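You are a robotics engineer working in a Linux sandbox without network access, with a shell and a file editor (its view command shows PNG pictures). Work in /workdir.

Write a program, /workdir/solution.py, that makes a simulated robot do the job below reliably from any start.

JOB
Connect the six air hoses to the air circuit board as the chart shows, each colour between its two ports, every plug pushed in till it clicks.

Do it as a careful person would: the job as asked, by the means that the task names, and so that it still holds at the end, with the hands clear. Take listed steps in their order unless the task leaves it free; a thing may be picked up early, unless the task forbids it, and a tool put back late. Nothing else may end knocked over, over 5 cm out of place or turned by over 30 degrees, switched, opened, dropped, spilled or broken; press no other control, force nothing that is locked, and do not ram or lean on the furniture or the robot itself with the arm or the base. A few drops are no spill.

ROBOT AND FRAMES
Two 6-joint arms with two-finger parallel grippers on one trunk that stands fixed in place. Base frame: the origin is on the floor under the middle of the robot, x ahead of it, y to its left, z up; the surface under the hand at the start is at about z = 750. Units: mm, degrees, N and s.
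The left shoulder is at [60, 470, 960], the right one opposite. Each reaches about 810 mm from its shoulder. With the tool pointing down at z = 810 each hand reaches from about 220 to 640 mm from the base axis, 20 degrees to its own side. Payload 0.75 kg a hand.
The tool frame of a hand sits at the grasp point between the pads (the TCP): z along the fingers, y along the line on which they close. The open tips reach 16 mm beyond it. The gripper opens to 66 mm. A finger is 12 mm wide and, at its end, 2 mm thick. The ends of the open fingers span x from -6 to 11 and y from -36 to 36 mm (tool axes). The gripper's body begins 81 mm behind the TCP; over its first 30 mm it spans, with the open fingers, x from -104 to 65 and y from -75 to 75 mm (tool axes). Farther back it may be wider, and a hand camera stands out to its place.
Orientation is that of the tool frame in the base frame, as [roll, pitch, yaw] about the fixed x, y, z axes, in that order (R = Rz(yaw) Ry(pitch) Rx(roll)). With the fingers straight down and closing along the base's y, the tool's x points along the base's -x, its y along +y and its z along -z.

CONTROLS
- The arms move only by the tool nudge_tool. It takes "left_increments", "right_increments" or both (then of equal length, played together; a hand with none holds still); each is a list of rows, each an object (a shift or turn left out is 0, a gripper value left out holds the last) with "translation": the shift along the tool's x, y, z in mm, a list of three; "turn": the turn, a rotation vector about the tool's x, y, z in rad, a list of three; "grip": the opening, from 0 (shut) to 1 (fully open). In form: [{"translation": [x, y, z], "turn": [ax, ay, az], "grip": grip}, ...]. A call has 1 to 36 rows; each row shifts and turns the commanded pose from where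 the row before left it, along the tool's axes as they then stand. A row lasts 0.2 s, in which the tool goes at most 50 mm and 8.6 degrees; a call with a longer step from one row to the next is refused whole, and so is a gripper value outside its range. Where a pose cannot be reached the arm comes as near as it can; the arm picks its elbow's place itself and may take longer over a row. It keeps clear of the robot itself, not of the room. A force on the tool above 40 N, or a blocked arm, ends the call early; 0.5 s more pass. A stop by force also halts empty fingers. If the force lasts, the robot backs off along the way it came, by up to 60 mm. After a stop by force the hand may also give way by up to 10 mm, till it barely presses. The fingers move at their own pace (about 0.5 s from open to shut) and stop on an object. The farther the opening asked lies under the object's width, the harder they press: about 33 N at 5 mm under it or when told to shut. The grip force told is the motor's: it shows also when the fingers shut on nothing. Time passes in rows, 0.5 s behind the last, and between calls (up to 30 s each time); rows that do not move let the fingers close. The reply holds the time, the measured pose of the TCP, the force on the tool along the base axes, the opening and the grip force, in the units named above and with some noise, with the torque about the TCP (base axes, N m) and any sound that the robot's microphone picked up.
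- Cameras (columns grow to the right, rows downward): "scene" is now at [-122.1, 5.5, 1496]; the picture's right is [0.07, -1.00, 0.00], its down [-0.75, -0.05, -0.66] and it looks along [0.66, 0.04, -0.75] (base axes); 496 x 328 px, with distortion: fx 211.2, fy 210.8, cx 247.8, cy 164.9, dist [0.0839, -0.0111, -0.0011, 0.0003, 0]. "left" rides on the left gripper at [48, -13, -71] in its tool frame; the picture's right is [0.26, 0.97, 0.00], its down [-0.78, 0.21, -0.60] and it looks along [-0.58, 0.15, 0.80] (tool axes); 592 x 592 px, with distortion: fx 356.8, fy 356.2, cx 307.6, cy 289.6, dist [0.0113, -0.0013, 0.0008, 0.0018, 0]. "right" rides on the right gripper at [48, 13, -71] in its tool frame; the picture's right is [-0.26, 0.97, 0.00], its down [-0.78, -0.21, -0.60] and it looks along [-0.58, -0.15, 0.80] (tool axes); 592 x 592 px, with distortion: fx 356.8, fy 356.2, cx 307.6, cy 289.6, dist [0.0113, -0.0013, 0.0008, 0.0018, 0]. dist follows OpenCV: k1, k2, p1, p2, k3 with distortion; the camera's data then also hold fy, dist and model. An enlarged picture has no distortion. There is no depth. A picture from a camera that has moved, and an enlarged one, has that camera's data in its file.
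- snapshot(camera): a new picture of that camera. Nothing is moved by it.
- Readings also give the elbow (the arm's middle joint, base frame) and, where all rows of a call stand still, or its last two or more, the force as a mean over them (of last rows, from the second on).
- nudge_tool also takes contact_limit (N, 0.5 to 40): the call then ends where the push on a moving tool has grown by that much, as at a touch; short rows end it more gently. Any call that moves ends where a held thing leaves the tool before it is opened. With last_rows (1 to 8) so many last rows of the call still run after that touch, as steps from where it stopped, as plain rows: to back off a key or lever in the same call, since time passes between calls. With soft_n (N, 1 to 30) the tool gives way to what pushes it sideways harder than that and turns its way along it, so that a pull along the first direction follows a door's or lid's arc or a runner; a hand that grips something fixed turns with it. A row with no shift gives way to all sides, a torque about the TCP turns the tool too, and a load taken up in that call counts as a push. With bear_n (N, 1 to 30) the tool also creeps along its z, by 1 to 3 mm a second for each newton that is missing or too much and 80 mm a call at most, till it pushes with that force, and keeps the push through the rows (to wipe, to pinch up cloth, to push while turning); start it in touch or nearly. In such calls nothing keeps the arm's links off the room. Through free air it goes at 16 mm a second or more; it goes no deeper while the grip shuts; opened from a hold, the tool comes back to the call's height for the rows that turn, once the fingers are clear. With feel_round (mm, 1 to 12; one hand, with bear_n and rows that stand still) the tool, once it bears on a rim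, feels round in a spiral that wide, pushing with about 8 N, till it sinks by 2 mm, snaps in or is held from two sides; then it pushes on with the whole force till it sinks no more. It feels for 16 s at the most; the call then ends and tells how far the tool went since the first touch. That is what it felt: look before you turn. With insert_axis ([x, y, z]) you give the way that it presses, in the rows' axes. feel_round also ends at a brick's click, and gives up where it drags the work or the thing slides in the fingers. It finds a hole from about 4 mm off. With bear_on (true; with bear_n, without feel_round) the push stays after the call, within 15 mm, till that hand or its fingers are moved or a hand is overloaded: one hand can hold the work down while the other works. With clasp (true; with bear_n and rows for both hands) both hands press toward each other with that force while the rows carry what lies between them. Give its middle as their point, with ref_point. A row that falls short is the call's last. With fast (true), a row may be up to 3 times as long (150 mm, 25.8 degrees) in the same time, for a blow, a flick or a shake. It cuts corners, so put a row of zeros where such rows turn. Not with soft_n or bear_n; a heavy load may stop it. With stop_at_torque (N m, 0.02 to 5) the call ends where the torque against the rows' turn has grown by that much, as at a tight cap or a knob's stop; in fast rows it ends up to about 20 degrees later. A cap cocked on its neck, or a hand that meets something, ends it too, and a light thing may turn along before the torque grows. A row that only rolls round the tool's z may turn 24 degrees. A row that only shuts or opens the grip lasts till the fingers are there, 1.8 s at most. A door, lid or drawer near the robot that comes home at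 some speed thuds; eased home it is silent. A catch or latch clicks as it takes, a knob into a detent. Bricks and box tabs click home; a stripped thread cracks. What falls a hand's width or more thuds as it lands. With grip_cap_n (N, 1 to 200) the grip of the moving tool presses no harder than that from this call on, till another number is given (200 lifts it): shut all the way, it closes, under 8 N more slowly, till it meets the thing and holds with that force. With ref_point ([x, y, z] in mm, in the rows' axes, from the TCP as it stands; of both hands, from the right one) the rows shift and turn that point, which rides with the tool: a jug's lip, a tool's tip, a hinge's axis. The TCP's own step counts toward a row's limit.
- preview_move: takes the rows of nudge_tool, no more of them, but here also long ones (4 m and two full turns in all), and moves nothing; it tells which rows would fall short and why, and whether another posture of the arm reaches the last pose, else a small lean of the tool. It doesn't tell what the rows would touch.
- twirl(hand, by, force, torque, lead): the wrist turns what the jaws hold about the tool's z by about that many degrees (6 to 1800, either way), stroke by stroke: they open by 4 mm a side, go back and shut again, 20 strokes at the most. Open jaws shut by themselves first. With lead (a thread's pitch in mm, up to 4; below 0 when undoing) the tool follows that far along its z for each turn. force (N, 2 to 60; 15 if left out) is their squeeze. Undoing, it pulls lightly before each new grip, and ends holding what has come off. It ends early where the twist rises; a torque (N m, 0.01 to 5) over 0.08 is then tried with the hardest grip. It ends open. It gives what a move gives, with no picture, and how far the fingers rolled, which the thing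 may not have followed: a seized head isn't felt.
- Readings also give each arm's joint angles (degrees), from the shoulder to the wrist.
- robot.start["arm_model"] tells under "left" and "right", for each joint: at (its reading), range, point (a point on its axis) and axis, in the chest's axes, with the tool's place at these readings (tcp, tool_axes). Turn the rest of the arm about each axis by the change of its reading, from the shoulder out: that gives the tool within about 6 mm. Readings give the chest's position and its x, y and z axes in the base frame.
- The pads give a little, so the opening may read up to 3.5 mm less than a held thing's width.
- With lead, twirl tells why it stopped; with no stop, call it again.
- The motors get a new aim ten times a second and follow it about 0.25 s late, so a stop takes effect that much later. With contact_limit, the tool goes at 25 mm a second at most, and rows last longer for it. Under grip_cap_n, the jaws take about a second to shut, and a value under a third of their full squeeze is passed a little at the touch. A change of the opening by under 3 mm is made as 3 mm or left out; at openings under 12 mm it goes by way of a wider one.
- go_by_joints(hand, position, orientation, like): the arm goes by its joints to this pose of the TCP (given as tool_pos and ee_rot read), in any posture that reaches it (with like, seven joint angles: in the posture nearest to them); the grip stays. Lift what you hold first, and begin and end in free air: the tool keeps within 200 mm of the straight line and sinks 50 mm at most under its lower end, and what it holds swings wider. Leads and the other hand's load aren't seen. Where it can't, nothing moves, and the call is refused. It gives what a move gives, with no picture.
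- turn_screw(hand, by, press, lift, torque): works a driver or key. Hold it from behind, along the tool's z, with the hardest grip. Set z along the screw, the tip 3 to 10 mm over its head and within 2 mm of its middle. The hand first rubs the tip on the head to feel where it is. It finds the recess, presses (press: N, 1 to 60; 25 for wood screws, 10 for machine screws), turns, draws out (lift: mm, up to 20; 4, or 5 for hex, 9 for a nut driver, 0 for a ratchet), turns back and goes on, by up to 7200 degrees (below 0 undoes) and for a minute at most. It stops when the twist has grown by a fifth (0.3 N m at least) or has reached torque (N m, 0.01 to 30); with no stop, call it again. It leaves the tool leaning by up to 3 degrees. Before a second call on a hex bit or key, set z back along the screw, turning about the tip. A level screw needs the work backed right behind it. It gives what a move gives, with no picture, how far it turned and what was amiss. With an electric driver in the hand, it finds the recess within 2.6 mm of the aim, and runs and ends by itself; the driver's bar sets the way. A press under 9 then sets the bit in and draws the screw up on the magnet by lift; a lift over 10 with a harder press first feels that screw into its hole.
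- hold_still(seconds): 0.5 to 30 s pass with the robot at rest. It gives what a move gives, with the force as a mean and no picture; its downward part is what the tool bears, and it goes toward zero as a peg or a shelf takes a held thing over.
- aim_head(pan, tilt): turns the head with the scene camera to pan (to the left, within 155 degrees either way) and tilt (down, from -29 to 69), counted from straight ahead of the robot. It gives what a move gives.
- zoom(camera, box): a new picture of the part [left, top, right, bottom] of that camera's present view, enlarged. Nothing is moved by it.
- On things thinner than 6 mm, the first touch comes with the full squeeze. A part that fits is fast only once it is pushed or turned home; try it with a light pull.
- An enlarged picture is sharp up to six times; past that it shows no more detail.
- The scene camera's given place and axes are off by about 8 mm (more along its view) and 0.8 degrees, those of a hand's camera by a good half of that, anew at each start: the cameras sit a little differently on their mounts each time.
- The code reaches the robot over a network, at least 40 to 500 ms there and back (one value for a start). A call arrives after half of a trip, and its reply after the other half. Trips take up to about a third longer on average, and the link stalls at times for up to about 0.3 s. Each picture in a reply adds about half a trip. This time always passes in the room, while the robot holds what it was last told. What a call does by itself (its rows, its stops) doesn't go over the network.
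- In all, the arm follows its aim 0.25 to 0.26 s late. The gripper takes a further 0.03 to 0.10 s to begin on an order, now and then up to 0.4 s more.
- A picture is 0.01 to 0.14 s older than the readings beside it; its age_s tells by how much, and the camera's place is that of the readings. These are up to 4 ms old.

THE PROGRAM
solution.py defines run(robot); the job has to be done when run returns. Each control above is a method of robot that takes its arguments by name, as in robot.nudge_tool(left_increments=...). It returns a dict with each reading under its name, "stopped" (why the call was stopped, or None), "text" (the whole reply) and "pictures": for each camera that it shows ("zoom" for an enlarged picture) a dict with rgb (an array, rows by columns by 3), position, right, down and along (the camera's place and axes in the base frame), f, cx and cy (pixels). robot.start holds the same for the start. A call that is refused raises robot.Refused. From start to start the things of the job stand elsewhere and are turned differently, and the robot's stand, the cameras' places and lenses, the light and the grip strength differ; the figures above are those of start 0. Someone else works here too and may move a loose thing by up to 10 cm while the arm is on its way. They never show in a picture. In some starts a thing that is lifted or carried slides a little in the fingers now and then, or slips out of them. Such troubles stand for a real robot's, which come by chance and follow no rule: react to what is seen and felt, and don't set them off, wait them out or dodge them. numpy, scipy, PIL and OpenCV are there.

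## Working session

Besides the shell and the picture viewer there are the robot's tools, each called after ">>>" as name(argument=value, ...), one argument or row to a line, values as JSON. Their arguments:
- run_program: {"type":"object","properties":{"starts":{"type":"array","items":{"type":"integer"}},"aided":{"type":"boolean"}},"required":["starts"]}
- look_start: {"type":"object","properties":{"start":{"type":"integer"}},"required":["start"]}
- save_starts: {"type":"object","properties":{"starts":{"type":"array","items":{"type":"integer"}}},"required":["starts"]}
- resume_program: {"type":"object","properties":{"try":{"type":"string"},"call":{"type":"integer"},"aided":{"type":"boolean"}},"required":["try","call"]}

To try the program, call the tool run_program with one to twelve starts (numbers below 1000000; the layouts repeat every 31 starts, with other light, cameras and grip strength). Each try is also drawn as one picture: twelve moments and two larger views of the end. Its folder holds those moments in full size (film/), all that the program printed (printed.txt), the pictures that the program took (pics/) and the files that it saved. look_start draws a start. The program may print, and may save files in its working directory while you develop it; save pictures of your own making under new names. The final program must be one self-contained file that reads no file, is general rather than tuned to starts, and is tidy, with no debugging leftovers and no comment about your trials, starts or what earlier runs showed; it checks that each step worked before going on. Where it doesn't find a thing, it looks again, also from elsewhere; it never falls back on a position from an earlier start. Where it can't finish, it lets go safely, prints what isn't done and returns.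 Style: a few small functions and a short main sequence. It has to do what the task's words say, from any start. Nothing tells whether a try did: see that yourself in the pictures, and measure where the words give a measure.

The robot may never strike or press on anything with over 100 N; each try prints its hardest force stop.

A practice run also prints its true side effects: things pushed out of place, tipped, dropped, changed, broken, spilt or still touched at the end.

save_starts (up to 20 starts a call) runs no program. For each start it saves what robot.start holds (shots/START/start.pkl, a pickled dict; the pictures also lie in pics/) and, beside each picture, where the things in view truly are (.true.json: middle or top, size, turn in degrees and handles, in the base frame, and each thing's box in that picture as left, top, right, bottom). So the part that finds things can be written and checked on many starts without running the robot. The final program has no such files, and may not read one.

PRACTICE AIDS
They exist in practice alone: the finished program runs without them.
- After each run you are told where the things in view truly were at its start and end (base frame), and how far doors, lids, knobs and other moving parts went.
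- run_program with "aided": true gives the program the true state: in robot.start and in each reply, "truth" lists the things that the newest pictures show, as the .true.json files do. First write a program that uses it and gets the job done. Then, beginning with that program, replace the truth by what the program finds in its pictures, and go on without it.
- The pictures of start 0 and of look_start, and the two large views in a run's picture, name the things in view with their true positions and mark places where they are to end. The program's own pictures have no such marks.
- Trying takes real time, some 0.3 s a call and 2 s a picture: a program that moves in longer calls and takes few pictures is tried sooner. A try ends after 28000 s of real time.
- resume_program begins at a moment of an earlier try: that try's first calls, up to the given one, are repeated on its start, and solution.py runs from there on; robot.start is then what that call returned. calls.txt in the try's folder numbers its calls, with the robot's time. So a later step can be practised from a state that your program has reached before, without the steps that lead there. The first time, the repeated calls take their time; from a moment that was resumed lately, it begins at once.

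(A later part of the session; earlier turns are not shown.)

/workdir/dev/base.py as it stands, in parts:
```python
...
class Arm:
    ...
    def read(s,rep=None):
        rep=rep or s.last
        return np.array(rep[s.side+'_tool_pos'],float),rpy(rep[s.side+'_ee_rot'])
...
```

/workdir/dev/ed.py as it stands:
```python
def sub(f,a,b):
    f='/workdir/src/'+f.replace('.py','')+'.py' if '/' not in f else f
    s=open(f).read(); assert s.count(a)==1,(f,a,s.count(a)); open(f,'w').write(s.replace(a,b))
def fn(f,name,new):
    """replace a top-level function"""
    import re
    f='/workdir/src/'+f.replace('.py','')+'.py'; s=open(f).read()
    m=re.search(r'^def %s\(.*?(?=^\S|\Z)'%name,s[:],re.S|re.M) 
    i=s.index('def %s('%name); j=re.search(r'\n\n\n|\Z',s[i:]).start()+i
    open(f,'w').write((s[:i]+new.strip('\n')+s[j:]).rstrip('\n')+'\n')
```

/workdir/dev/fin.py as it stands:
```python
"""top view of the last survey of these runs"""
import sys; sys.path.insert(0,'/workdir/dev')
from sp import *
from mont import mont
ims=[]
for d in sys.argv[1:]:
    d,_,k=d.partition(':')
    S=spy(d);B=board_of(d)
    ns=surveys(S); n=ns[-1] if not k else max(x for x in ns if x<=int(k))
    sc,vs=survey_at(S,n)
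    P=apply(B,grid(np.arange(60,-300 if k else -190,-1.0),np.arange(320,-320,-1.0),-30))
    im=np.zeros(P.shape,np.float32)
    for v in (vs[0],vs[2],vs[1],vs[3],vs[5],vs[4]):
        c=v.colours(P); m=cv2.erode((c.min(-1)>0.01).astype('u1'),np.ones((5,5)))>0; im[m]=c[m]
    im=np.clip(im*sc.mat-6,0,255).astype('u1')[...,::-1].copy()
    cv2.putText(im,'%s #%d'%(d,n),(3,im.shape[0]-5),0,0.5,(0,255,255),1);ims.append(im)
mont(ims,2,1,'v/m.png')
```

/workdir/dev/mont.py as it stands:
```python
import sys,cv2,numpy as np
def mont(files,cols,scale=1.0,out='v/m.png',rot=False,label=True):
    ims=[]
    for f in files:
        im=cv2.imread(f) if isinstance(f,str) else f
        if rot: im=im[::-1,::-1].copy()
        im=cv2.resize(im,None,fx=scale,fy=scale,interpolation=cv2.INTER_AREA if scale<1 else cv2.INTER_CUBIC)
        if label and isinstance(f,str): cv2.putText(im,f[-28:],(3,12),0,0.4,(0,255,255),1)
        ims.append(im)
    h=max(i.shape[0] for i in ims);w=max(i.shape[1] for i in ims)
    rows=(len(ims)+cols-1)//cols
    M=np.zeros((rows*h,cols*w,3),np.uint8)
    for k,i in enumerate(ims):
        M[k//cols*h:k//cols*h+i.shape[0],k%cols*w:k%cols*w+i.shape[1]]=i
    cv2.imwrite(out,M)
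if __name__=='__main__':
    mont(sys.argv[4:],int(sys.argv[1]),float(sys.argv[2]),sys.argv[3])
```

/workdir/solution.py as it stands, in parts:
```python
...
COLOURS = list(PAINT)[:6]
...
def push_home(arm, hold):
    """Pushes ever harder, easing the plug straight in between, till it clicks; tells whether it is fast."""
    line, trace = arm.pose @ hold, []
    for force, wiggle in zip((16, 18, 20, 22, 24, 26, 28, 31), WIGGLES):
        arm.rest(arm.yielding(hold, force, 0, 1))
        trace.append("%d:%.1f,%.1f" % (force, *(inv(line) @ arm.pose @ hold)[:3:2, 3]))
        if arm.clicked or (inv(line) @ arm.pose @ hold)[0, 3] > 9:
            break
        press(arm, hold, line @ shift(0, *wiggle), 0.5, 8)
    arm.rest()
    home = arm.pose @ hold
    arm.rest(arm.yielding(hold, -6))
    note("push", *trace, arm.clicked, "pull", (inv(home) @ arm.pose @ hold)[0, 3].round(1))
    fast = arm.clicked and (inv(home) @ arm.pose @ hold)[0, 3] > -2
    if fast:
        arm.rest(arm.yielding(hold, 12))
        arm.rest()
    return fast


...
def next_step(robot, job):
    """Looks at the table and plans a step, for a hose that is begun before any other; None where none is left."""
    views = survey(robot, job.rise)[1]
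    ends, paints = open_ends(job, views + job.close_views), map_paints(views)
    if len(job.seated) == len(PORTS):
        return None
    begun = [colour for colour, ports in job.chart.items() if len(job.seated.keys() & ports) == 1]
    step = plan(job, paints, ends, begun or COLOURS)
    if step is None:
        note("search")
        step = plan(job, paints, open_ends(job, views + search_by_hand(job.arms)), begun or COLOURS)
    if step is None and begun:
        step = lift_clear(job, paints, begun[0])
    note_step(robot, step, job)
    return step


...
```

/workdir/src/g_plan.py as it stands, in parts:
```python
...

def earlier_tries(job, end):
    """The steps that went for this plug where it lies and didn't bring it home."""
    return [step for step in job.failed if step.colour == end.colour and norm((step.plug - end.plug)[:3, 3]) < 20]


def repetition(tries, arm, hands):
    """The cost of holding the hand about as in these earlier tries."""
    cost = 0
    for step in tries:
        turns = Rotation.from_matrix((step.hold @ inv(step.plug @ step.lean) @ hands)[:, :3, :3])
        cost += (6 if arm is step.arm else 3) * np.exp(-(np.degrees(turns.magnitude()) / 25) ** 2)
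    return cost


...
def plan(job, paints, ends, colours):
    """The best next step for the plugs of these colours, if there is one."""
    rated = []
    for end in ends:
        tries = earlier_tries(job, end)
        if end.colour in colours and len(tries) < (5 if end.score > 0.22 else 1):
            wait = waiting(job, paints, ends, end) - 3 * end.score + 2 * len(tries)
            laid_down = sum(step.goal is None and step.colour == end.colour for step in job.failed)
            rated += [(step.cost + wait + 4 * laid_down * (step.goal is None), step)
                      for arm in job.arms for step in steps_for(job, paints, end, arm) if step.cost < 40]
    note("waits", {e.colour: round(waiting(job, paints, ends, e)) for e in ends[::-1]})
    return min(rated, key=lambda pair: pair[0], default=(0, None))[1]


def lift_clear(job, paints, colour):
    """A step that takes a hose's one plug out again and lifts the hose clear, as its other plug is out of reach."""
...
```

>>> run_program(
  starts=[113,121,114,100,101,102,103,104,105,106,107,108],
  aided=true,
)

```text
start 113: the program ran to its end; ended at 915 s after 722 calls; force stops 1, the hardest at 40 N; side effects: none; picture: runs/048_start113/film.png
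truly, at the start (base frame, mm): green air hose middle [377.0, 45.0, 753.0]; green hose plug middle [351.0, 163.0, 756.0], turned 39.0 degrees; green hose plug middle [402.0, -74.0, 756.0], turned -177.0 degrees; orange air hose middle [265.0, -114.0, 753.0]; orange hose plug middle [283.0, 5.0, 756.0], turned -19.0 degrees; orange hose plug middle [246.0, -234.0, 756.0], turned 175.0 degrees; red air hose middle [332.0, -32.0, 753.0]; red hose plug middle [317.0, 123.0, 756.0], turned -178.0 degrees; red hose plug middle [347.0, -187.0, 756.0], turned 162.0 degrees; black air hose middle [391.0, 201.0, 754.0]; black hose plug middle [424.0, 318.0, 756.0], turned -14.0 degrees; black hose plug middle [355.0, 86.0, 756.0], turned -110.0 degrees; blue air hose middle [426.0, 27.0, 753.0]; blue hose plug middle [446.0, 207.0, 756.0], turned 173.0 degrees; blue hose plug middle [406.0, -153.0, 756.0], turned 172.0 degrees; yellow air hose middle [504.0, 146.0, 753.0]
truly, at the end (base frame, mm): green air hose middle [479.0, -11.0, 790.0]; orange air hose middle [479.0, -198.0, 788.0]; orange hose plug middle [547.0, -169.0, 792.0], turned -91.0 degrees; orange hose plug middle [546.0, -224.0, 792.0], turned -85.0 degrees; red air hose middle [468.0, -200.0, 783.0]; red hose plug middle [547.0, -266.0, 792.0], turned -102.0 degrees; black air hose middle [480.0, 212.0, 786.0]; black hose plug middle [547.0, 246.0, 792.0], turned 90.0 degrees; black hose plug middle [547.0, 191.0, 792.0], turned -89.0 degrees; blue air hose middle [462.0, 7.0, 779.0]; blue hose plug middle [547.0, 107.0, 792.0], turned -90.0 degrees; yellow air hose middle [472.0, 99.0, 781.0]; yellow hose plug middle [547.0, 150.0, 792.0], turned 13.0 degrees; yellow hose plug middle [547.0, 53.0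, 792.0], turned -87.0 degrees; red sample lipstick middle [368.0, -439.0, 789.0], turned -90.0 degrees; green sample lipstick middle [340.0, -495.0, 789.0], turned -90.0 degrees
All six hoses are connected.

start 121: the program ran to its end; ended at 829 s after 712 calls; force stops 0; side effects: none; picture: runs/048_start121/film.png
truly, at the start (base frame, mm): green air hose middle [243.0, 253.0, 753.0]; green hose plug middle [200.0, 366.0, 756.0], turned -153.0 degrees; green hose plug middle [285.0, 139.0, 756.0], turned -100.0 degrees; orange air hose middle [205.0, -170.0, 753.0]; orange hose plug middle [217.0, -49.0, 756.0], turned -16.0 degrees; orange hose plug middle [192.0, -290.0, 756.0], turned 178.0 degrees; red air hose middle [310.0, -155.0, 753.0]; red hose plug middle [293.0, 0.0, 756.0], turned -177.0 degrees; red hose plug middle [327.0, -310.0, 756.0], turned 163.0 degrees; black air hose middle [344.0, 150.0, 753.0]; black hose plug middle [335.0, 271.0, 756.0], turned -169.0 degrees; black hose plug middle [354.0, 30.0, 756.0], turned -115.0 degrees; blue air hose middle [480.0, -7.0, 753.0]; blue hose plug middle [489.0, 174.0, 756.0], turned 176.0 degrees; blue hose plug middle [471.0, -188.0, 756.0], turned 176.0 degrees; yellow air hose middle [408.0, 147.0, 753.0]
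truly, at the end (base frame, mm): green air hose middle [431.0, -9.0, 785.0]; green hose plug middle [497.0, 11.0, 792.0], turned -98.0 degrees; green hose plug middle [497.0, -43.0, 792.0], turned 89.0 degrees; orange air hose middle [430.0, -204.0, 785.0]; orange hose plug middle [497.0, -170.0, 792.0], turned -82.0 degrees; orange hose plug middle [497.0, -224.0, 792.0], turned -89.0 degrees; red air hose middle [418.0, -201.0, 782.0]; red hose plug middle [497.0, -128.0, 792.0], turned -90.0 degrees; red hose plug middle [497.0, -266.0, 792.0], turned -74.0 degrees; black air hose middle [430.0, 213.0, 787.0]; blue air hose middle [413.0, 8.0, 773.0]; blue hose plug middle [497.0, 107.0, 792.0], turned -81.0 degrees; blue hose plug middle [497.0, -86.0, 792.0], turned 84.0 degrees; yellow air hose middle [431.0, 76.0, 793.0]; yellow hose plug middle [496.0, 149.0, 792.0], turned -88.0 degrees; yellow hose plug middle [497.0, 53.0, 792.0], turned -89.0 degrees
All six hoses are connected.

start 114: the program ran to its end; ended at 1096 s after 691 calls; force stops 1, the hardest at 40 N; side effects: none; picture: runs/048_start114/film.png
truly, at the start (base frame, mm): green air hose middle [253.0, 142.0, 753.0]; green hose plug middle [252.0, 263.0, 756.0], turned -173.0 degrees; green hose plug middle [253.0, 21.0, 756.0], turned -120.0 degrees; orange air hose middle [330.0, -212.0, 753.0]; orange hose plug middle [367.0, -97.0, 756.0], turned -28.0 degrees; orange hose plug middle [293.0, -327.0, 756.0], turned 166.0 degrees; red air hose middle [294.0, -151.0, 753.0]; red hose plug middle [342.0, -3.0, 756.0], turned 159.0 degrees; red hose plug middle [246.0, -299.0, 756.0], turned 139.0 degrees; black air hose middle [486.0, 197.0, 753.0];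 black hose plug middle [454.0, 314.0, 756.0], turned -158.0 degrees; black hose plug middle [517.0, 80.0, 756.0], turned -105.0 degrees; blue air hose middle [439.0, -137.0, 753.0]; blue hose plug middle [422.0, 42.0, 756.0], turned -169.0 degrees; blue hose plug middle [440.0, -318.0, 756.0], turned 180.0 degrees; yellow air hose middle [458.0, 9.0, 753.0]
truly, at the end (base frame, mm): green air hose middle [479.0, -66.0, 787.0]; green hose plug middle [547.0, -94.0, 792.0], turned 96.0 degrees; orange air hose middle [479.0, -248.0, 786.0]; orange hose plug middle [547.0, -219.0, 792.0], turned -89.0 degrees; orange hose plug middle [547.0, -274.0, 792.0], turned 109.0 degrees; red air hose middle [468.0, -251.0, 783.0]; red hose plug middle [547.0, -177.0, 792.0], turned -91.0 degrees; red hose plug middle [547.0, -316.0, 792.0], turned -86.0 degrees; black air hose middle [479.0, 166.0, 786.0]; black hose plug middle [547.0, 196.0, 792.0], turned 170.0 degrees; black hose plug middle [547.0, 142.0, 792.0], turned -89.0 degrees; blue air hose middle [463.0, -45.0, 777.0]; blue hose plug middle [547.0, 58.0, 792.0], turned -92.0 degrees; blue hose plug middle [547.0, -136.0, 792.0], turned -90.0 degrees; yellow air hose middle [472.0, 48.0, 781.0]; yellow hose plug middle [547.0, 100.0, 792.0], turned -90.0 degrees
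All six hoses are connected.

start 100: the program ran to its end; ended at 878 s after 776 calls; force stops 1, the hardest at 40 N; side effects: none; picture: runs/048_start100/film.png
truly, at the start (base frame, mm): green air hose middle [261.0, 236.0, 753.0]; green hose plug middle [211.0, 346.0, 756.0], turned -150.0 degrees; green hose plug middle [310.0, 125.0, 756.0], turned -96.0 degrees; orange air hose middle [302.0, -141.0, 753.0]; orange hose plug middle [279.0, -22.0, 756.0], turned 10.0 degrees; orange hose plug middle [328.0, -259.0, 756.0], turned -168.0 degrees; red air hose middle [262.0, -27.0, 753.0]; red hose plug middle [254.0, 129.0, 756.0], turned 174.0 degrees; red hose plug middle [272.0, -182.0, 756.0], turned 170.0 degrees; black air hose middle [415.0, 228.0, 753.0]; black hose plug middle [419.0, 348.0, 756.0], turned -175.0 degrees; black hose plug middle [410.0, 107.0, 756.0], turned -122.0 degrees; blue air hose middle [444.0, -143.0, 753.0]; blue hose plug middle [439.0, 38.0, 756.0], turned -179.0 degrees; blue hose plug middle [450.0, -323.0, 756.0], turned -180.0 degrees; yellow air hose middle [468.0, 91.0, 753.0]
truly, at the end (base frame, mm): green air hose middle [429.0, -18.0, 786.0]; green hose plug middle [497.0, 11.0, 792.0], turned 96.0 degrees; green hose plug middle [497.0, -43.0, 792.0], turned 90.0 degrees; orange air hose middle [428.0, -198.0, 788.0]; orange hose plug middle [497.0, -170.0, 792.0], turned -114.0 degrees; orange hose plug middle [497.0, -224.0, 792.0], turned -55.0 degrees; red air hose middle [418.0, -200.0, 782.0]; red hose plug middle [496.0, -127.0, 792.0], turned -96.0 degrees; red hose plug middle [497.0, -266.0, 792.0], turned -65.0 degrees; black air hose middle [430.0, 213.0, 788.0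]; black hose plug middle [497.0, 246.0, 792.0], turned 175.0 degrees; black hose plug middle [497.0, 191.0, 793.0], turned 24.0 degrees; blue air hose middle [412.0, 8.0, 779.0]; blue hose plug middle [497.0, 108.0, 792.0], turned -92.0 degrees; blue hose plug middle [497.0, -86.0, 792.0], turned -50.0 degrees; yellow air hose middle [422.0, 98.0, 781.0]
All six hoses are connected.

start 101: the program ran to its end; ended at 1172 s after 829 calls; force stops 0; side effects: none; picture: runs/048_start101/film.png
truly, at the start (base frame, mm): green air hose middle [379.0, 318.0, 753.0]; green hose plug middle [440.0, 422.0, 756.0], turned 156.0 degrees; green hose plug middle [317.0, 214.0, 756.0], turned -150.0 degrees; orange air hose middle [293.0, -55.0, 755.0]; orange hose plug middle [310.0, 64.0, 756.0], turned -114.0 degrees; orange hose plug middle [259.0, -171.0, 756.0], turned 179.0 degrees; red air hose middle [286.0, -20.0, 753.0]; red hose plug middle [248.0, 131.0, 756.0], turned 173.0 degrees; red hose plug middle [329.0, -170.0, 756.0], turned 162.0 degrees; black air hose middle [515.0, 252.0, 753.0]; black hose plug middle [508.0, 132.0, 756.0], turned -123.0 degrees; blue air hose middle [474.0, -73.0, 753.0]; blue hose plug middle [423.0, 101.0, 756.0], turned -70.0 degrees; blue hose plug middle [523.0, -247.0, 756.0], turned -166.0 degrees; yellow air hose middle [436.0, 75.0, 753.0]; yellow hose plug middle [424.0, 216.0, 756.0], turned 6.0 degrees
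truly, at the end (base frame, mm): green air hose middle [484.0, 46.0, 789.0]; orange air hose middle [479.0, -148.0, 787.0]; orange hose plug middle [547.0, -119.0, 792.0], turned -91.0 degrees; orange hose plug middle [547.0, -174.0, 792.0], turned -88.0 degrees; red air hose middle [468.0, -151.0, 782.0]; red hose plug middle [547.0, -78.0, 792.0], turned -113.0 degrees; red hose plug middle [547.0, -216.0, 792.0], turned -126.0 degrees; black air hose middle [484.0, 264.0, 772.0]; black hose plug middle [547.0, 296.0, 792.0], turned 110.0 degrees; black hose plug middle [547.0, 241.0, 792.0], turned 105.0 degrees; blue air hose middle [462.0, 57.0, 776.0]; blue hose plug middle [547.0, 157.0, 792.0], turned -89.0 degrees; yellow air hose middle [489.0, 129.0, 778.0]; yellow hose plug middle [547.0, 199.0, 792.0], turned -90.0 degrees; yellow hose plug middle [547.0, 103.0, 792.0], turned 91.0 degrees; red sample lipstick middle [368.0, -389.0, 789.0], turned -90.0 degrees
All six hoses are connected.

start 102: the program ran to its end; ended at 1144 s after 695 calls; force stops 0; side effects: none; picture: runs/048_start102/film.png
truly, at the start (base frame, mm): green air hose middle [244.0, 295.0, 753.0]; green hose plug middle [221.0, 414.0, 756.0], turned -163.0 degrees; green hose plug middle [266.0, 176.0, 756.0], turned -109.0 degrees; orange air hose middle [230.0, -77.0, 753.0]; orange hose plug middle [238.0, 44.0, 756.0], turned -15.0 degrees; orange hose plug middle [221.0, -197.0, 756.0], turned 180.0 degrees; red air hose middle [290.0, 13.0, 753.0]; red hose plug middle [308.0, 168.0, 756.0], turned 170.0 degrees; red hose plug middle [271.0, -142.0, 756.0], turned 135.0 degrees; black air hose middle [332.0, 206.0, 753.0]; black hose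 plug middle [323.0, 326.0, 756.0], turned -169.0 degrees; black hose plug middle [340.0, 85.0, 756.0], turned -117.0 degrees; blue air hose middle [389.0, -55.0, 753.0]; blue hose plug middle [371.0, 125.0, 756.0], turned -175.0 degrees; blue hose plug middle [407.0, -235.0, 756.0], turned -176.0 degrees; yellow air hose middle [464.0, 160.0, 753.0]
truly, at the end (base frame, mm): green air hose middle [432.0, 26.0, 783.0]; green hose plug middle [497.0, 61.0, 792.0], turned -81.0 degrees; green hose plug middle [497.0, 6.0, 792.0], turned 82.0 degrees; orange air hose middle [429.0, -148.0, 787.0]; orange hose plug middle [497.0, -119.0, 792.0], turned -158.0 degrees; orange hose plug middle [497.0, -174.0, 792.0], turned -140.0 degrees; red air hose middle [418.0, -151.0, 783.0]; red hose plug middle [497.0, -78.0, 792.0], turned -101.0 degrees; red hose plug middle [497.0, -216.0, 792.0], turned -75.0 degrees; black air hose middle [431.0, 262.0, 784.0]; blue air hose middle [412.0, 58.0, 779.0]; blue hose plug middle [497.0, 158.0, 792.0], turned -93.0 degrees; blue hose plug middle [497.0, -35.0, 792.0], turned -117.0 degrees; yellow air hose middle [422.0, 149.0, 781.0]; yellow hose plug middle [497.0, 103.0, 792.0], turned -91.0 degrees; red sample lipstick middle [318.0, -389.0, 789.0], turned -90.0 degrees
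All six hoses are connected.

start 103: the program ran to its end; ended at 895 s after 777 calls; force stops 1, the hardest at 56 N; side effects: none; picture: runs/048_start103/film.png
truly, at the start (base frame, mm): green air hose middle [285.0, 226.0, 753.0]; green hose plug middle [323.0, 341.0, 756.0], turned 168.0 degrees; green hose plug middle [246.0, 111.0, 756.0], turned -139.0 degrees; orange air hose middle [307.0, -124.0, 753.0]; orange hose plug middle [312.0, -3.0, 756.0], turned -13.0 degrees; orange hose plug middle [301.0, -245.0, 756.0], turned -179.0 degrees; red air hose middle [319.0, -19.0, 753.0]; red hose plug middle [307.0, 137.0, 756.0], turned -179.0 degrees; red hose plug middle [331.0, -175.0, 756.0], turned 148.0 degrees; black air hose middle [388.0, 121.0, 753.0]; black hose plug middle [396.0, 242.0, 756.0], turned -175.0 degrees; black hose plug middle [379.0, 0.0, 756.0], turned 175.0 degrees; blue air hose middle [483.0, -55.0, 756.0]; blue hose plug middle [384.0, 89.0, 760.0], turned 50.0 degrees; blue hose plug middle [534.0, -227.0, 756.0], turned -168.0 degrees; yellow air hose middle [456.0, 129.0, 753.0]
truly, at the end (base frame, mm): green air hose middle [482.0, 27.0, 783.0]; green hose plug middle [547.0, 61.0, 792.0], turned 86.0 degrees; green hose plug middle [547.0, 7.0, 792.0], turned 89.0 degrees; orange air hose middle [479.0, -149.0, 787.0]; orange hose plug middle [547.0, -120.0, 792.0], turned -114.0 degrees; orange hose plug middle [547.0, -174.0, 792.0], turned 96.0 degrees; red air hose middle [468.0, -151.0, 781.0]; red hose plug middle [547.0, -78.0, 792.0], turned -87.0 degrees; red hose plug middle [547.0, -216.0, 792.0], turned 134.0 degrees; black air hose middle [478.0, 267.0, 791.0]; black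 hose plug middle [546.0, 296.0, 793.0], turned 110.0 degrees; black hose plug middle [546.0, 242.0, 792.0], turned -75.0 degrees; blue air hose middle [461.0, 59.0, 779.0]; blue hose plug middle [546.0, 158.0, 792.0], turned -91.0 degrees; blue hose plug middle [547.0, -36.0, 792.0], turned -88.0 degrees; yellow air hose middle [471.0, 147.0, 790.0]
All six hoses are connected.

start 104: the program ran to its end; ended at 991 s after 690 calls; force stops 0; side effects: none; picture: runs/048_start104/film.png
truly, at the start (base frame, mm): green air hose middle [258.0, 131.0, 753.0]; green hose plug middle [260.0, 252.0, 756.0], turned -174.0 degrees; green hose plug middle [256.0, 10.0, 756.0], turned -121.0 degrees; orange air hose middle [214.0, -211.0, 753.0]; orange hose plug middle [217.0, -332.0, 756.0], turned -174.0 degrees; red air hose middle [295.0, -161.0, 753.0]; red hose plug middle [291.0, -5.0, 756.0], turned 178.0 degrees; red hose plug middle [298.0, -317.0, 756.0], turned 158.0 degrees; black air hose middle [362.0, 115.0, 753.0]; black hose plug middle [394.0, 232.0, 756.0], turned 171.0 degrees; black hose plug middle [329.0, -2.0, 756.0], turned -135.0 degrees; blue air hose middle [413.0, -174.0, 753.0]; blue hose plug middle [368.0, 1.0, 756.0], turned -166.0 degrees; blue hose plug middle [457.0, -349.0, 756.0], turned -167.0 degrees; yellow air hose middle [442.0, -65.0, 753.0]; yellow hose plug middle [420.0, 74.0, 756.0], turned 11.0 degrees
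truly, at the end (base frame, mm): green air hose middle [429.0, -117.0, 787.0]; green hose plug middle [497.0, -89.0, 792.0], turned -106.0 degrees; green hose plug middle [497.0, -144.0, 792.0], turned -135.0 degrees; orange air hose middle [429.0, -299.0, 786.0]; orange hose plug middle [497.0, -270.0, 792.0], turned -107.0 degrees; orange hose plug middle [497.0, -324.0, 792.0], turned -103.0 degrees; red air hose middle [418.0, -300.0, 783.0]; red hose plug middle [497.0, -228.0, 792.0], turned -101.0 degrees; red hose plug middle [497.0, -366.0, 792.0], turned 117.0 degrees; black air hose middle [430.0, 113.0, 788.0]; black hose plug middle [497.0, 146.0, 792.0], turned -133.0 degrees; black hose plug middle [497.0, 92.0, 792.0], turned -74.0 degrees; blue air hose middle [462.0, -75.0, 796.0]; blue hose plug middle [497.0, 7.0, 792.0], turned -88.0 degrees; blue hose plug middle [496.0, -186.0, 792.0], turned -102.0 degrees; yellow air hose middle [421.0, -2.0, 783.0]
All six hoses are connected.

start 105: the program ran to its end; ended at 1111 s after 955 calls; force stops 1, the hardest at 40 N; side effects: none; picture: runs/048_start105/film.png
truly, at the start (base frame, mm): green air hose middle [296.0, 204.0, 753.0]; green hose plug middle [252.0, 317.0, 756.0], turned -152.0 degrees; green hose plug middle [339.0, 91.0, 756.0], turned -99.0 degrees; orange air hose middle [270.0, -239.0, 753.0]; orange hose plug middle [265.0, -119.0, 756.0], turned -9.0 degrees; orange hose plug middle [273.0, -360.0, 756.0], turned -174.0 degrees; red air hose middle [434.0, -113.0, 754.0]; red hose plug middle [418.0, 33.0, 761.0], turned -159.0 degrees; red hose plug middle [389.0, -259.0, 756.0], turned -23.0 degrees; black air hose middle [424.0, 107.0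, 753.0]; black hose plug middle [438.0, 227.0, 756.0], turned 172.0 degrees; black hose plug middle [408.0, -13.0, 756.0], turned 72.0 degrees; blue air hose middle [510.0, -54.0, 753.0]; blue hose plug middle [503.0, 127.0, 756.0], turned -180.0 degrees; blue hose plug middle [517.0, -235.0, 756.0], turned 180.0 degrees; yellow air hose middle [452.0, 5.0, 753.0]
truly, at the end (base frame, mm): green air hose middle [481.0, -71.0, 778.0]; green hose plug middle [547.0, -39.0, 792.0], turned -89.0 degrees; green hose plug middle [547.0, -94.0, 792.0], turned -89.0 degrees; orange air hose middle [479.0, -249.0, 786.0]; orange hose plug middle [547.0, -219.0, 792.0], turned -93.0 degrees; orange hose plug middle [547.0, -274.0, 792.0], turned -125.0 degrees; red air hose middle [469.0, -254.0, 781.0]; red hose plug middle [547.0, -178.0, 792.0], turned -90.0 degrees; red hose plug middle [547.0, -316.0, 792.0], turned -87.0 degrees; black air hose middle [479.0, 163.0, 786.0]; black hose plug middle [547.0, 141.0, 792.0], turned -87.0 degrees; blue air hose middle [462.0, -43.0, 777.0]; blue hose plug middle [547.0, 57.0, 792.0], turned -90.0 degrees; yellow air hose middle [471.0, 49.0, 783.0]; yellow hose plug middle [547.0, 100.0, 792.0], turned -92.0 degrees; yellow hose plug middle [547.0, 3.0, 792.0], turned 85.0 degrees
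All six hoses are connected.

start 106: the program ran to its end; ended at 877 s after 741 calls; force stops 0; side effects: none; picture: runs/048_start106/film.png
truly, at the start (base frame, mm): green air hose middle [303.0, 343.0, 753.0]; green hose plug middle [308.0, 464.0, 756.0], turned -175.0 degrees; green hose plug middle [297.0, 222.0, 756.0], turned -81.0 degrees; orange air hose middle [342.0, -75.0, 753.0]; orange hose plug middle [332.0, 46.0, 756.0], turned -6.0 degrees; orange hose plug middle [351.0, -196.0, 756.0], turned -171.0 degrees; red air hose middle [308.0, -15.0, 753.0]; red hose plug middle [302.0, 141.0, 756.0], turned 179.0 degrees; red hose plug middle [313.0, -171.0, 756.0], turned 159.0 degrees; black air hose middle [264.0, 188.0, 753.0]; black hose plug middle [288.0, 307.0, 756.0], turned -18.0 degrees; black hose plug middle [239.0, 70.0, 756.0], turned -147.0 degrees; blue air hose middle [416.0, 58.0, 753.0]; blue hose plug middle [367.0, 233.0, 756.0], turned -165.0 degrees; blue hose plug middle [464.0, -116.0, 756.0], turned -166.0 degrees; yellow air hose middle [465.0, 103.0, 753.0]
truly, at the end (base frame, mm): green air hose middle [434.0, 91.0, 779.0]; green hose plug middle [497.0, 111.0, 792.0], turned -101.0 degrees; green hose plug middle [497.0, 56.0, 792.0], turned -103.0 degrees; orange air hose middle [429.0, -100.0, 787.0]; orange hose plug middle [497.0, -124.0, 792.0], turned -100.0 degrees; red air hose middle [418.0, -100.0, 783.0]; red hose plug middle [497.0, -27.0, 792.0], turned -95.0 degrees; red hose plug middle [497.0, -166.0, 792.0], turned -88.0 degrees; black air hose middle [430.0, 312.0, 785.0]; blue air hose middle [411.0, 108.0, 779.0]; blue hose plug middle [496.0, 208.0, 791.0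], turned -87.0 degrees; blue hose plug middle [497.0, 15.0, 792.0], turned -90.0 degrees; yellow air hose middle [422.0, 199.0, 781.0]; yellow hose plug middle [497.0, 153.0, 792.0], turned -90.0 degrees; yellow sample lipstick middle [346.0, -395.0, 789.0], turned -90.0 degrees; pink sample lipstick middle [402.0, -395.0, 789.0], turned -90.0 degrees
All six hoses are connected.

start 107: the program ran to its end; ended at 1152 s after 855 calls; force stops 9, the hardest at 40 N; side effects: none; picture: runs/048_start107/film.png
truly, at the start (base frame, mm): green air hose middle [240.0, 74.0, 753.0]; green hose plug middle [281.0, 188.0, 756.0], turned 167.0 degrees; orange air hose middle [252.0, -98.0, 753.0]; orange hose plug middle [252.0, 23.0, 756.0], turned -11.0 degrees; orange hose plug middle [250.0, -219.0, 756.0], turned -177.0 degrees; red air hose middle [343.0, -220.0, 753.0]; red hose plug middle [304.0, -69.0, 756.0], turned -169.0 degrees; red hose plug middle [380.0, -372.0, 756.0], turned 176.0 degrees; black air hose middle [368.0, 205.0, 753.0]; black hose plug middle [404.0, 320.0, 756.0], turned 168.0 degrees; black hose plug middle [330.0, 90.0, 756.0], turned -173.0 degrees; blue air hose middle [361.0, -32.0, 753.0]; blue hose plug middle [366.0, 149.0, 756.0], turned 178.0 degrees; blue hose plug middle [355.0, -213.0, 756.0], turned 177.0 degrees; yellow air hose middle [437.0, 59.0, 753.0]; yellow hose plug middle [461.0, 198.0, 756.0], turned -7.0 degrees
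truly, at the end (base frame, mm): green air hose middle [432.0, -74.0, 782.0]; green hose plug middle [497.0, -39.0, 792.0], turned -89.0 degrees; green hose plug middle [496.0, -93.0, 792.0], turned 88.0 degrees; orange air hose middle [429.0, -249.0, 787.0]; orange hose plug middle [497.0, -220.0, 792.0], turned -93.0 degrees; orange hose plug middle [497.0, -274.0, 792.0], turned -92.0 degrees; red air hose middle [418.0, -252.0, 782.0]; red hose plug middle [497.0, -178.0, 792.0], turned -107.0 degrees; red hose plug middle [497.0, -316.0, 792.0], turned 91.0 degrees; black air hose middle [430.0, 163.0, 786.0]; black hose plug middle [497.0, 196.0, 792.0], turned -102.0 degrees; black hose plug middle [497.0, 142.0, 792.0], turned -93.0 degrees; blue air hose middle [411.0, -43.0, 780.0]; blue hose plug middle [497.0, 57.0, 792.0], turned -94.0 degrees; blue hose plug middle [496.0, -136.0, 792.0], turned 68.0 degrees; yellow air hose middle [422.0, 49.0, 781.0]
All six hoses are connected.

start 108: the program ran to its end; ended at 929 s after 714 calls; force stops 0; side effects: none; picture: runs/048_start108/film.png
truly, at the start (base frame, mm): green air hose middle [297.0, 277.0, 753.0]; green hose plug middle [337.0, 391.0, 756.0], turned 167.0 degrees; green hose plug middle [257.0, 163.0, 756.0], turned -139.0 degrees; orange air hose middle [265.0, -163.0, 753.0]; orange hose plug middle [301.0, -48.0, 756.0], turned -13.0 degrees; orange hose plug middle [236.0, -281.0, 756.0], turned 163.0 degrees; red air hose middle [248.0, -52.0, 755.0]; red hose plug middle [308.0, -196.0, 756.0], turned 24.0 degrees; black air hose middle [349.0, 182.0, 753.0]; black hose plug middle [353.0, 303.0, 756.0], turned 180.0 degrees; black hose plug middle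 [342.0, 61.0, 756.0], turned -179.0 degrees; blue air hose middle [358.0, -11.0, 754.0]; blue hose plug middle [434.0, 153.0, 756.0], turned -32.0 degrees; blue hose plug middle [321.0, -186.0, 756.0], turned 178.0 degrees; yellow air hose middle [447.0, 156.0, 753.0]; yellow hose plug middle [412.0, 292.0, 756.0], turned 14.0 degrees
truly, at the end (base frame, mm): green air hose middle [432.0, -23.0, 782.0]; green hose plug middle [497.0, 11.0, 792.0], turned -92.0 degrees; green hose plug middle [497.0, -43.0, 792.0], turned 86.0 degrees; orange air hose middle [429.0, -198.0, 788.0]; orange hose plug middle [497.0, -169.0, 792.0], turned -103.0 degrees; orange hose plug middle [497.0, -224.0, 792.0], turned -77.0 degrees; red air hose middle [418.0, -200.0, 783.0]; red hose plug middle [497.0, -128.0, 792.0], turned 92.0 degrees; red hose plug middle [497.0, -266.0, 792.0], turned 90.0 degrees; black air hose middle [430.0, 211.0, 787.0]; black hose plug middle [497.0, 246.0, 792.0], turned -86.0 degrees; black hose plug middle [497.0, 192.0, 792.0], turned -8.0 degrees; blue air hose middle [412.0, 10.0, 778.0]; blue hose plug middle [497.0, 108.0, 792.0], turned -90.0 degrees; blue hose plug middle [497.0, -86.0, 792.0], turned -89.0 degrees; yellow air hose middle [422.0, 99.0, 783.0]
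All six hoses are connected.
```

```bash
cd /workdir && cp -r src /tmp/src_048 && python3 dev/dg.py 048 8 | cut -c1-520 && python3 dev/fin.py $(ls runs | grep ^048)
```

```text
== 048_start100 13 steps All six hoses are connected.
#40 t=38 yellow 2 left cost 7.4 [475. 234.8] 86 tilt 15 roll -20 0 seated 0 failed 0
       #43 look (([0.8, 2.1, 3. ]), 74) | #52 down -2 [-1.4 -4.4 4.6] [-11.7, 4.0, 17.1] | #54 width 10.8 | #60 held [2. 0.1 -3.1 -0.1 0.6] 0.93 0.7
#243 t=287 black 1 left cost 4.0 [331.3 132.8] -99 tilt 25 roll 0 0 seated 3 failed 1
       #246 look (([1.1, -1.4, -1.5]), 28) | #255 down -2 [1.2 1.6 1.6] [-1.2, 2.7, 8.0] | #257 width 10.8 | #263 held [-0.9 -0.1 1.4 -3.3 -0. ] 0.93 0.84 | #276 enter [-4. -0.3 -0.4] [-1.3 -0.2 -1.3] [-1. -0.4 -0.9] | #289 enter [-3.2 0.4 0.3] [1.4 0.2 -0.1] [6.7 -0.2 -0.1] | #294 push 16:0.3 18:4.0 True pull 0.0
#311 t=366 blue P right cost 11.3 [465.6 -322.1] -86 tilt 25 roll 0 0 seated 4 failed 1
       #314 look (([0.7, -4.9, -3. ]), 75) | #324 down -6 [0. 0. 0.5] [-9.6, -4.1, 15.3] | #326 width 10.8 | #332 held [-1.3 0. 0.6 0.7 -0.6] 0.94 0.83 | #345 enter [-4.4 1. 0.7] [0.5 0.2 0.1] [5.6 -0.4 -0.3] | #357 STOP the force on the tool | #360 push 16:0.5 18:1.0 20:2.8 22:3.4 24:3.5 26:4.8 True pull 0.0
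== 048_start101 15 steps All six hoses are connected.
#315 t=442 green X left cost 8.6 [343.8 158.9] 135 tilt 35 roll -10 SKEW -10 seated 5 failed 0
       #318 look (([1.5, 4.5, 3. ]), 68) | #327 down -2 [-0.4 0.3 5.2] [6.0, -7.2, 14.7] | #329 width 10.8 | #335 held [4.3 -0.4 -2.3 -0.1 -0.6] 0.77 0.6 | #348 enter [-4.4 0.6 -0.3] [0.9 -0.7 -0.4] [5.4 -1.6 1.1] | #369 push 16:0.4 18:1.4 20:2.1 22:4.1 24:5.1 26:8.1 28:12.2 False pull -0.1 | #376 held [-10.9 1.1 0.8 -8.5 2.6] 0.9 0.76
#449 t=638 yellow IN left cost 13.6 [487.6 258.8] 176 tilt 15 roll -10 -10 seated 6 failed 1
       #452 look (([0.4, 1.5, 1.5]), 73) | #461 down -2 [1. 0. 4.4] [-7.6, 1.9, 15.7] | #463 width 10.8 | #466 STOP the held thing left th
#536 t=771 yellow 2 left cost 3.6 [546.4 192.1] 40 tilt 35 roll 0 0 seated 7 failed 2
       #539 look (([0.9, 1.2, 0. ]), 46) | #545 down 12 [2.4 -1.9 20. ] [-17.5, 15.5, 11.9]
== 048_start102 12 steps All six hoses are connected.
== 048_start103 13 steps All six hoses are connected.
#157 t=182 black G left cost 2.3 [404.4 244.3] 83 tilt 25 roll 0 0 seated 2 failed 0
       #160 look (([1.3, 3.7, 3. ]), 34) | #169 down -2 [-1.3 -0.2 1.6] [-9.3, 5.3, 10.4] | #171 width 10.7 | #177 held [-0.1 0.4 1.4 -1.3 1. ] 0.93 0.79 | #190 enter [-4.6 0.4 -0.3] [-0.8 -0.4 1.9] [-0.6 -0.7 1. ] | #203 enter [-3.8 -0.6 -0. ] [-0.8 -0.6 0.1] [-0.5 -0.9 -1.2] | #207 held [-0.2 -0.2 2.5 -5.9 -0.5] 0.9 0.83
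#297 t=346 yellow 2 left cost 6.6 [464.6 271.9] 87 tilt 25 roll -10 0 seated 4 failed 0
       #300 look (([2.3, 3.3, 3. ]), 39) | #309 down -2 [0. -5.6 4.1] [-4.6, 6.3, 14.7] | #311 width 11.1 | #317 held [-7.9 0.3 -17.2 25.9 0.6] 0.92 0.72
#656 t=761 green OUT left cost 6.0 [318.9 338.3] 55 tilt 25 roll 0 0 seated 10 failed 1
       #659 look (([5.6, 2.8, 0. ]), 76) | #668 down -2 [0.6 -1.2 4.9] [-13.9, 1.5, 33.3] | #670 STOP the force on the tool | #672 width 10.7 | #678 held [-5.1 0.4 -0.3 2.4 1.2] 0.93 0.81 | #691 enter [-3.8 -1.1 -0.4] [1.6 -0.1 -0.6] [5.3 -0.2 -0.7] | #704 push 16:1.2 18:1.5 20:1.5 22:1.3 24:5.6 True pull -0.2
== 048_start104 12 steps All six hoses are connected.
== 048_start105 18 steps All six hoses are connected.
#424 t=496 green X right cost 12.1 [320.8 18.3] 157 tilt -25 roll 0 RELAY REV seated 7 failed 0
       #427 look (([1.3, -3. , 0. ]), 80) | #437 down -6 [-0.1 0.8 -0.7] [-7.5, -15.2, 12.0] | #439 width 10.8
#460 t=544 green X right cost 9.8 [328.2 -99.6] -144 tilt 25 roll -20 SKEW 0 seated 7 failed 1
       #463 look (([-1.8, -2.1, -1.5]), 64) | #472 down -2 [-0.9 0.7 6.6] [8.8, 5.6, 17.3] | #474 width 10.8 | #480 held [7.2 -3.5 -0.9 -10.5 -5.3] 0.66 0.39
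#663 t=783 yellow IN right cost 11.1 [453.8 -284.2] -45 tilt 35 roll 0 10 seated 10 failed 2
       #666 look (([-0.2, -2.4, -3. ]), 46) | #676 down -6 [-0.1 1.1 0.9] [-9.7, -3.1, 19.6] | #678 width 12.7
#698 t=827 yellow IN right cost 12.5 [506.8 -261.8] -102 tilt 35 roll 10 10 seated 10 failed 3
       #701 look
#716 t=851 yellow 2 left cost 17.1 [402.4 5.8] 130 tilt -25 roll 0 RELAY REV seated 10 failed 4
       #719 look (([0.3, -2. , -1.5]), 83) | #729 down -6 [-0.5 -0.4 0.1] [-5.2, 7.0, 12.3] | #731 width 11.1
#807 t=954 yellow IN left cost 2.4 [313.4 -17.3] -135 tilt 35 roll 0 -10 seated 11 failed 5
       #810 look (([-4. , -0.7, -1.5]), 48) | #820 down -6 [0.5 1. 0.1] [-3.5, 7.0, 10.8] | #822 width 10.8 | #828 held [0.6 0.3 -0. 0.4 0.5] 0.9 0.69 | #841 enter [-3.2 -1.4 0.6] [2.3 -0.5 0.9] [7.9 -0.3 1.5] | #853 STOP the force on the tool | #866 push 16:-0.0 18:-0.1 20:-0.0 22:0.1 24:0.1 26:0.3 28:0.6 31:0.9 False pull -0.3
#909 t=1062 red DOWN right cost 3.0 [546.2 -301.5] -1 tilt 25 roll 0 0 INPORT seated 11 failed 5
       #916 from port 11.1 | #918 heard: pop | #922 held [-3.1 -0.1 2.7 -2. -0.9] 0.96 0.82 | #935 enter [-4. 0.2 0.5] [2. -0.1 1. ] [6.4 -0.2 0.6] | #938 push 16:3.3 True pull -0.2
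== 048_start106 12 steps All six hoses are connected.
#314 t=375 orange B right cost 4.0 [306.2 4.1] 114 tilt 25 roll 0 0 seated 5 failed 0
       #317 look (([-1.6, 5.6, 7.5]), 63) | #327 down -6 [0.8 -0.7 -1.6] [-8.3, -11.0, 5.1] | #329 width 10.9 | #335 held [-0.7 0.4 -0.4 2.4 0.4] 0.89 0.76 | #348 enter [-4.4 -0.2 -0.5] [-1.8 -0.9 -1. ] [3.6 0.7 1.1] | #371 push 16:1.4 18:2.4 20:2.8 22:3.6 24:3.8 26:3.9 28:3.9 31:4.1 False pull -0.1 | #377 held [-1.2 -0.5 0.3 -1.9 -1.1] 0.91 0.76
== 048_start107 12 steps All six hoses are connected.
#376 t=527 blue P right cost 5.4 [351.4 -203. ] -89 tilt 25 roll 0 0 seated 6 failed 0
       #379 look (([-1.6, -3.7, -3. ]), 78) | #389 down -6 [0.9 0.3 0.4] [-6.5, -3.5, 20.9] | #391 width 10.8 | #397 held [-0.6 0.1 3.1 -3.5 -0.7] 0.87 0.79 | #410 enter [-3.9 2.6 1.9] [0.1 0.7 0.6] [5.1 0.9 0.6] | #421 STOP the force on the tool | #424 push 16:0.8 18:1.1 20:2.8 22:3.3 24:3.6 26:5.3 True pull -0.2
#441 t=614 blue 3 left cost 0.8 [354.1 82.3] 56 tilt 25 roll 0 0 seated 7 failed 0
       #444 look (([-0.4, 1.2, -0. ]), 60) | #454 down -6 [-0.3 -0.2 -0.7] [1.2, -6.5, 14.4] | #456 width 11.2 | #462 held [1.3 0.1 1.3 0.4 0.3] 0.84 0.69 | #475 enter [-4.8 -0.4 -1.5] [-1.2 -3. 1.2] [-1.3 -2.8 0.8] | #488 enter [-5.2 0.5 0.5] [-1. 1. 0.4] [-1. 0.1 -0.4] | #492 held [-0. 0.3 0.2 -0.3 0.5] 0.83 0.64
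#704 t=956 green X left cost 6.9 [254. -32.] 180 tilt 25 roll 10 -30 seated 11 failed 0
       #707 look (([-0. , 0.6, 1.5]), 76) | #716 down -2 [-0.4 -0.2 1.4] [-7.5, 15.5, 9.3] | #718 width 10.8 | #724 held [1.6 0.2 -1.6 0.8 0.4] 0.83 0.74 | #737 enter [-3. 0.9 1.4] [1.7 0.5 0.3] [6.8 0.3 0.8] | #750 STOP the force on the tool | #753 STOP the force on the tool
== 048_start108 12 steps All six hoses are connected.
#375 t=495 black G left cost 1.4 [312.1 299.5] 86 tilt 25 roll 0 0 seated 6 failed 0
       #378 look (([1.9, 1.6, 1.5]), 35) | #387 down -2 [0.1 -1. 1.4] [-1.0, -1.1, 12.7] | #389 width 10.7 | #395 held [0.1 -0. 1.2 0.6 0.6] 0.9 0.8 | #408 enter [-4.8 -0.5 0. ] [-1.5 -1.3 -0.3] [-1.4 -1.6 -0.3] | #421 enter [-3.9 -1.1 0.8] [1. 0.3 -0.5] [8.9 0.2 -0.5] | #424 push 16:1.9 True pull 0.0
== 048_start113 13 steps All six hoses are connected.
#93 t=116 yellow IN left cost 1.4 [500.3 -11.2] -39 tilt 35 roll 0 0 seated 1 failed 0
       #96 look (([-0.6, -1.1, -1.5]), 64) (([-0.8, -1.6, -3. ]), 64) | #99 down 28 [6. 1.7 36.5] [-8.0, 11.0, 3.3]
#389 t=501 green X right cost 5.8 [396.3 -58.5] -77 tilt 25 roll 10 10 seated 6 failed 1
       #392 look (([-3.3, -3.3, -4.5]), 79) | #401 down -2 [-1. 0.9 3.8] [-8.4, -11.0, 9.5] | #403 width 10.9 | #409 held [0.6 0.1 -1.6 1.1 -0.7] 0.95 0.76 | #422 STOP the force on the tool | #423 enter [-4.1 0.3 -0.6] [0.9 0.1 0.5] [6.2 0.2 -0.3] | #429 push 16:0.3 18:4.4 True pull -0.1
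== 048_start114 12 steps All six hoses are connected.
#420 t=665 orange B right cost 1.4 [343.9 -178.1] 132 tilt 25 roll 0 0 seated 7 failed 0
       #423 look (([1.1, 2.3, 4.5]), 49) | #433 down -6 [-0.5 -1.5 0.5] [-1.0, -6.3, 20.8] | #435 STOP the force on the tool | #437 width 10.8 | #443 held [-0.8 0.5 0.8 0.6 -0.1] 0.91 0.72 | #455 enter [-5.1 -1.2 -0.4] [1.7 0.5 0.8] [8.5 0.5 0.8] | #458 push 16:1.9 True pull -0.1
== 048_start121 13 steps All six hoses are connected.
#201 t=235 yellow IN left cost 4.6 [364.1 16.6] -63 tilt 15 roll 0 0 seated 3 failed 0
       #204 look (([-2.5, -2.5, 1.5]), 52) | #212 down 2 [3.6 2.5 10. ] [3.6, -0.5, 8.8]
```

View /workdir/v/m.png

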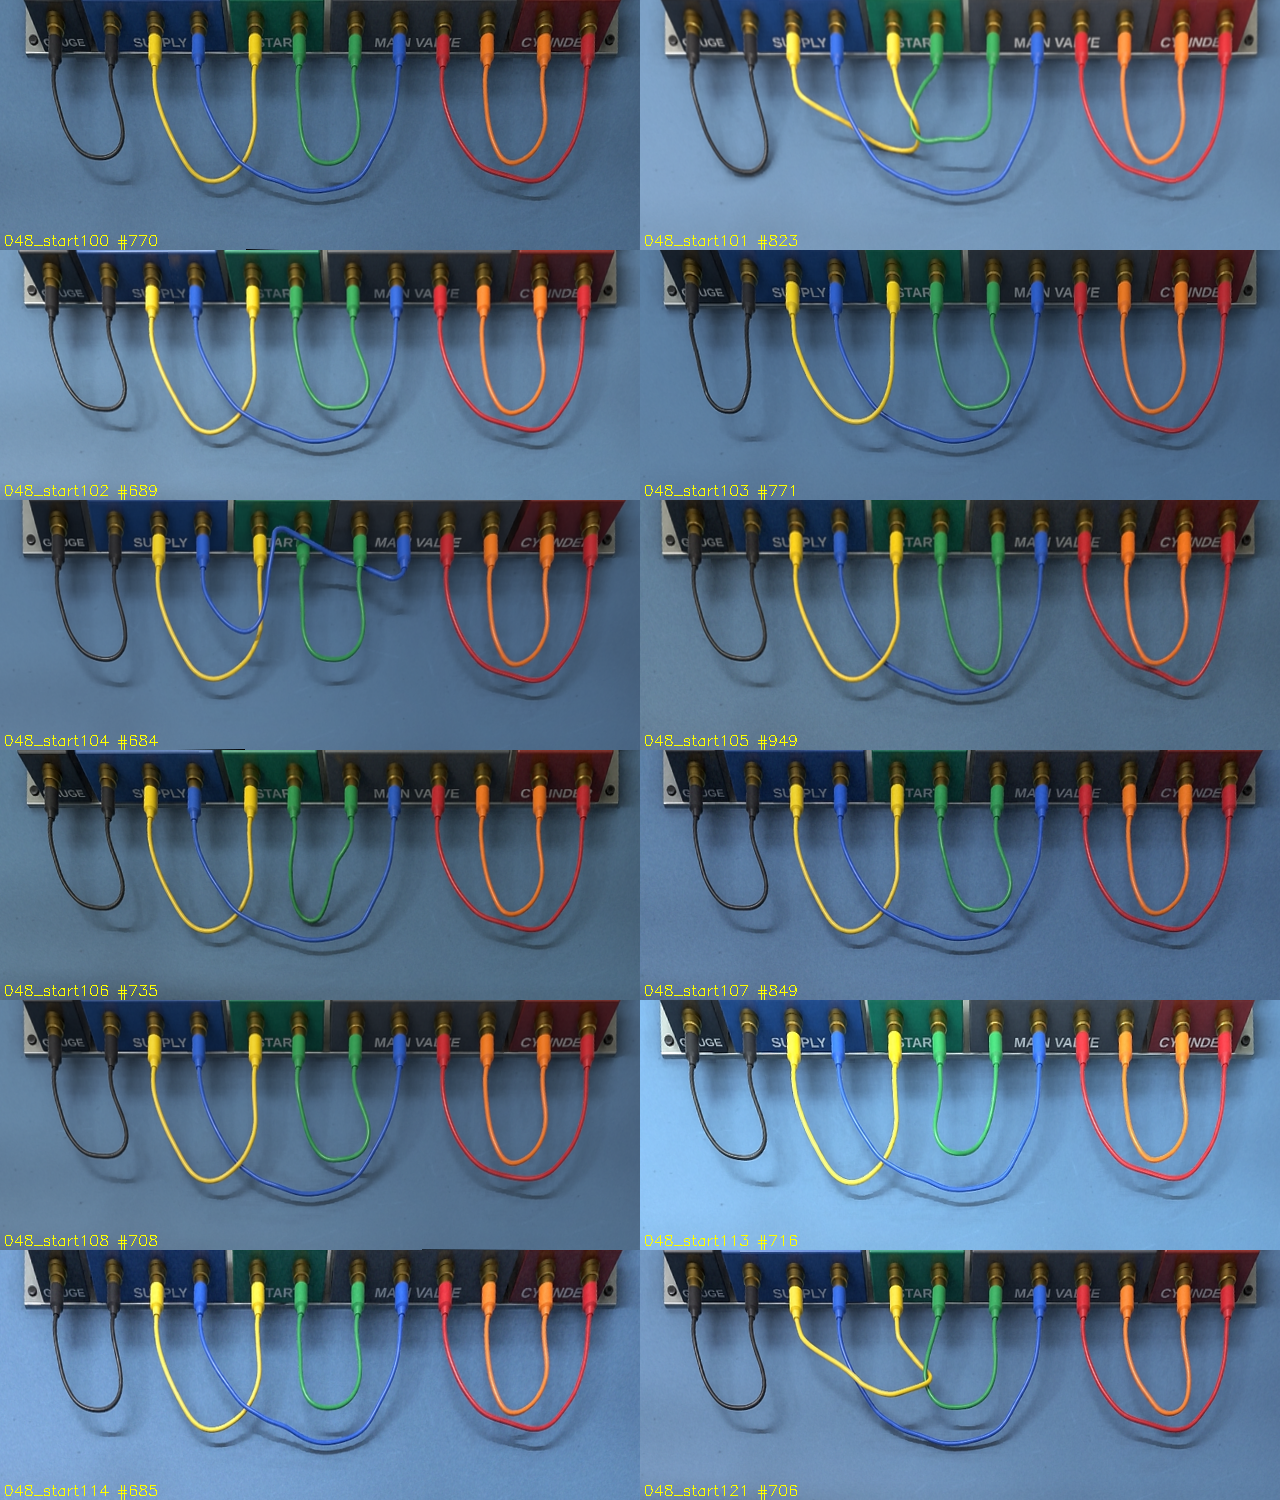

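```bash
cd /workdir && grep -h REFUSED runs/04[2-8]*/notes.txt | sed 's/#[0-9]*//' | cut -c1-110 | sort | uniq -c | sort -rn | head
python3 - <<'E'
import sys,re; sys.path.insert(0,'dev')
from ed import *
sub('h_act',"    line, trace = arm.pose @ hold, []\n","    line = arm.pose @ hold\n    trace = []\n")
s=open('src/g_plan.py').read()
s=s.replace('earlier_tries','failed_steps').replace('in these earlier tries','in these steps')
s=s.replace('def repetition(tries,','def repetition(steps,').replace('for step in tries:','for step in steps:')
s=s.replace('tries = failed_steps(job, end)','failures = len(failed_steps(job, end))').replace('len(tries)','failures')
open('src/g_plan.py','w').write(s)
sub('i_job','step = lift_clear(job, paints, begun[0])','step = lift_clear(job, paints, begun[0]) or plan(job, paints, ends, COLOURS)')
E
cat > dev/final.sh <<'E'
#!/bin/bash
# build the final solution.py: src without the development notes
cd /workdir; cat src/*.py | grep -vE '^\s*(note\(|note_step\(|trace = |trace\.append\(|before = misses)' > solution.py
python3 -m py_compile solution.py
E
chmod +x dev/final.sh; dev/final.sh; grep -nE 'note|trace\b|tries' solution.py; awk 'length>120{print FILENAME":"FNR": "length}' solution.py; wc -l solution.py; python3 -m pyflakes solution.py 2>&1 | head
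```

```text
solution.py:171: 125
solution.py:657: 121
solution.py:784: 123
solution.py:788: 121
1132 solution.py
python3.13: No module named pyflakes
```

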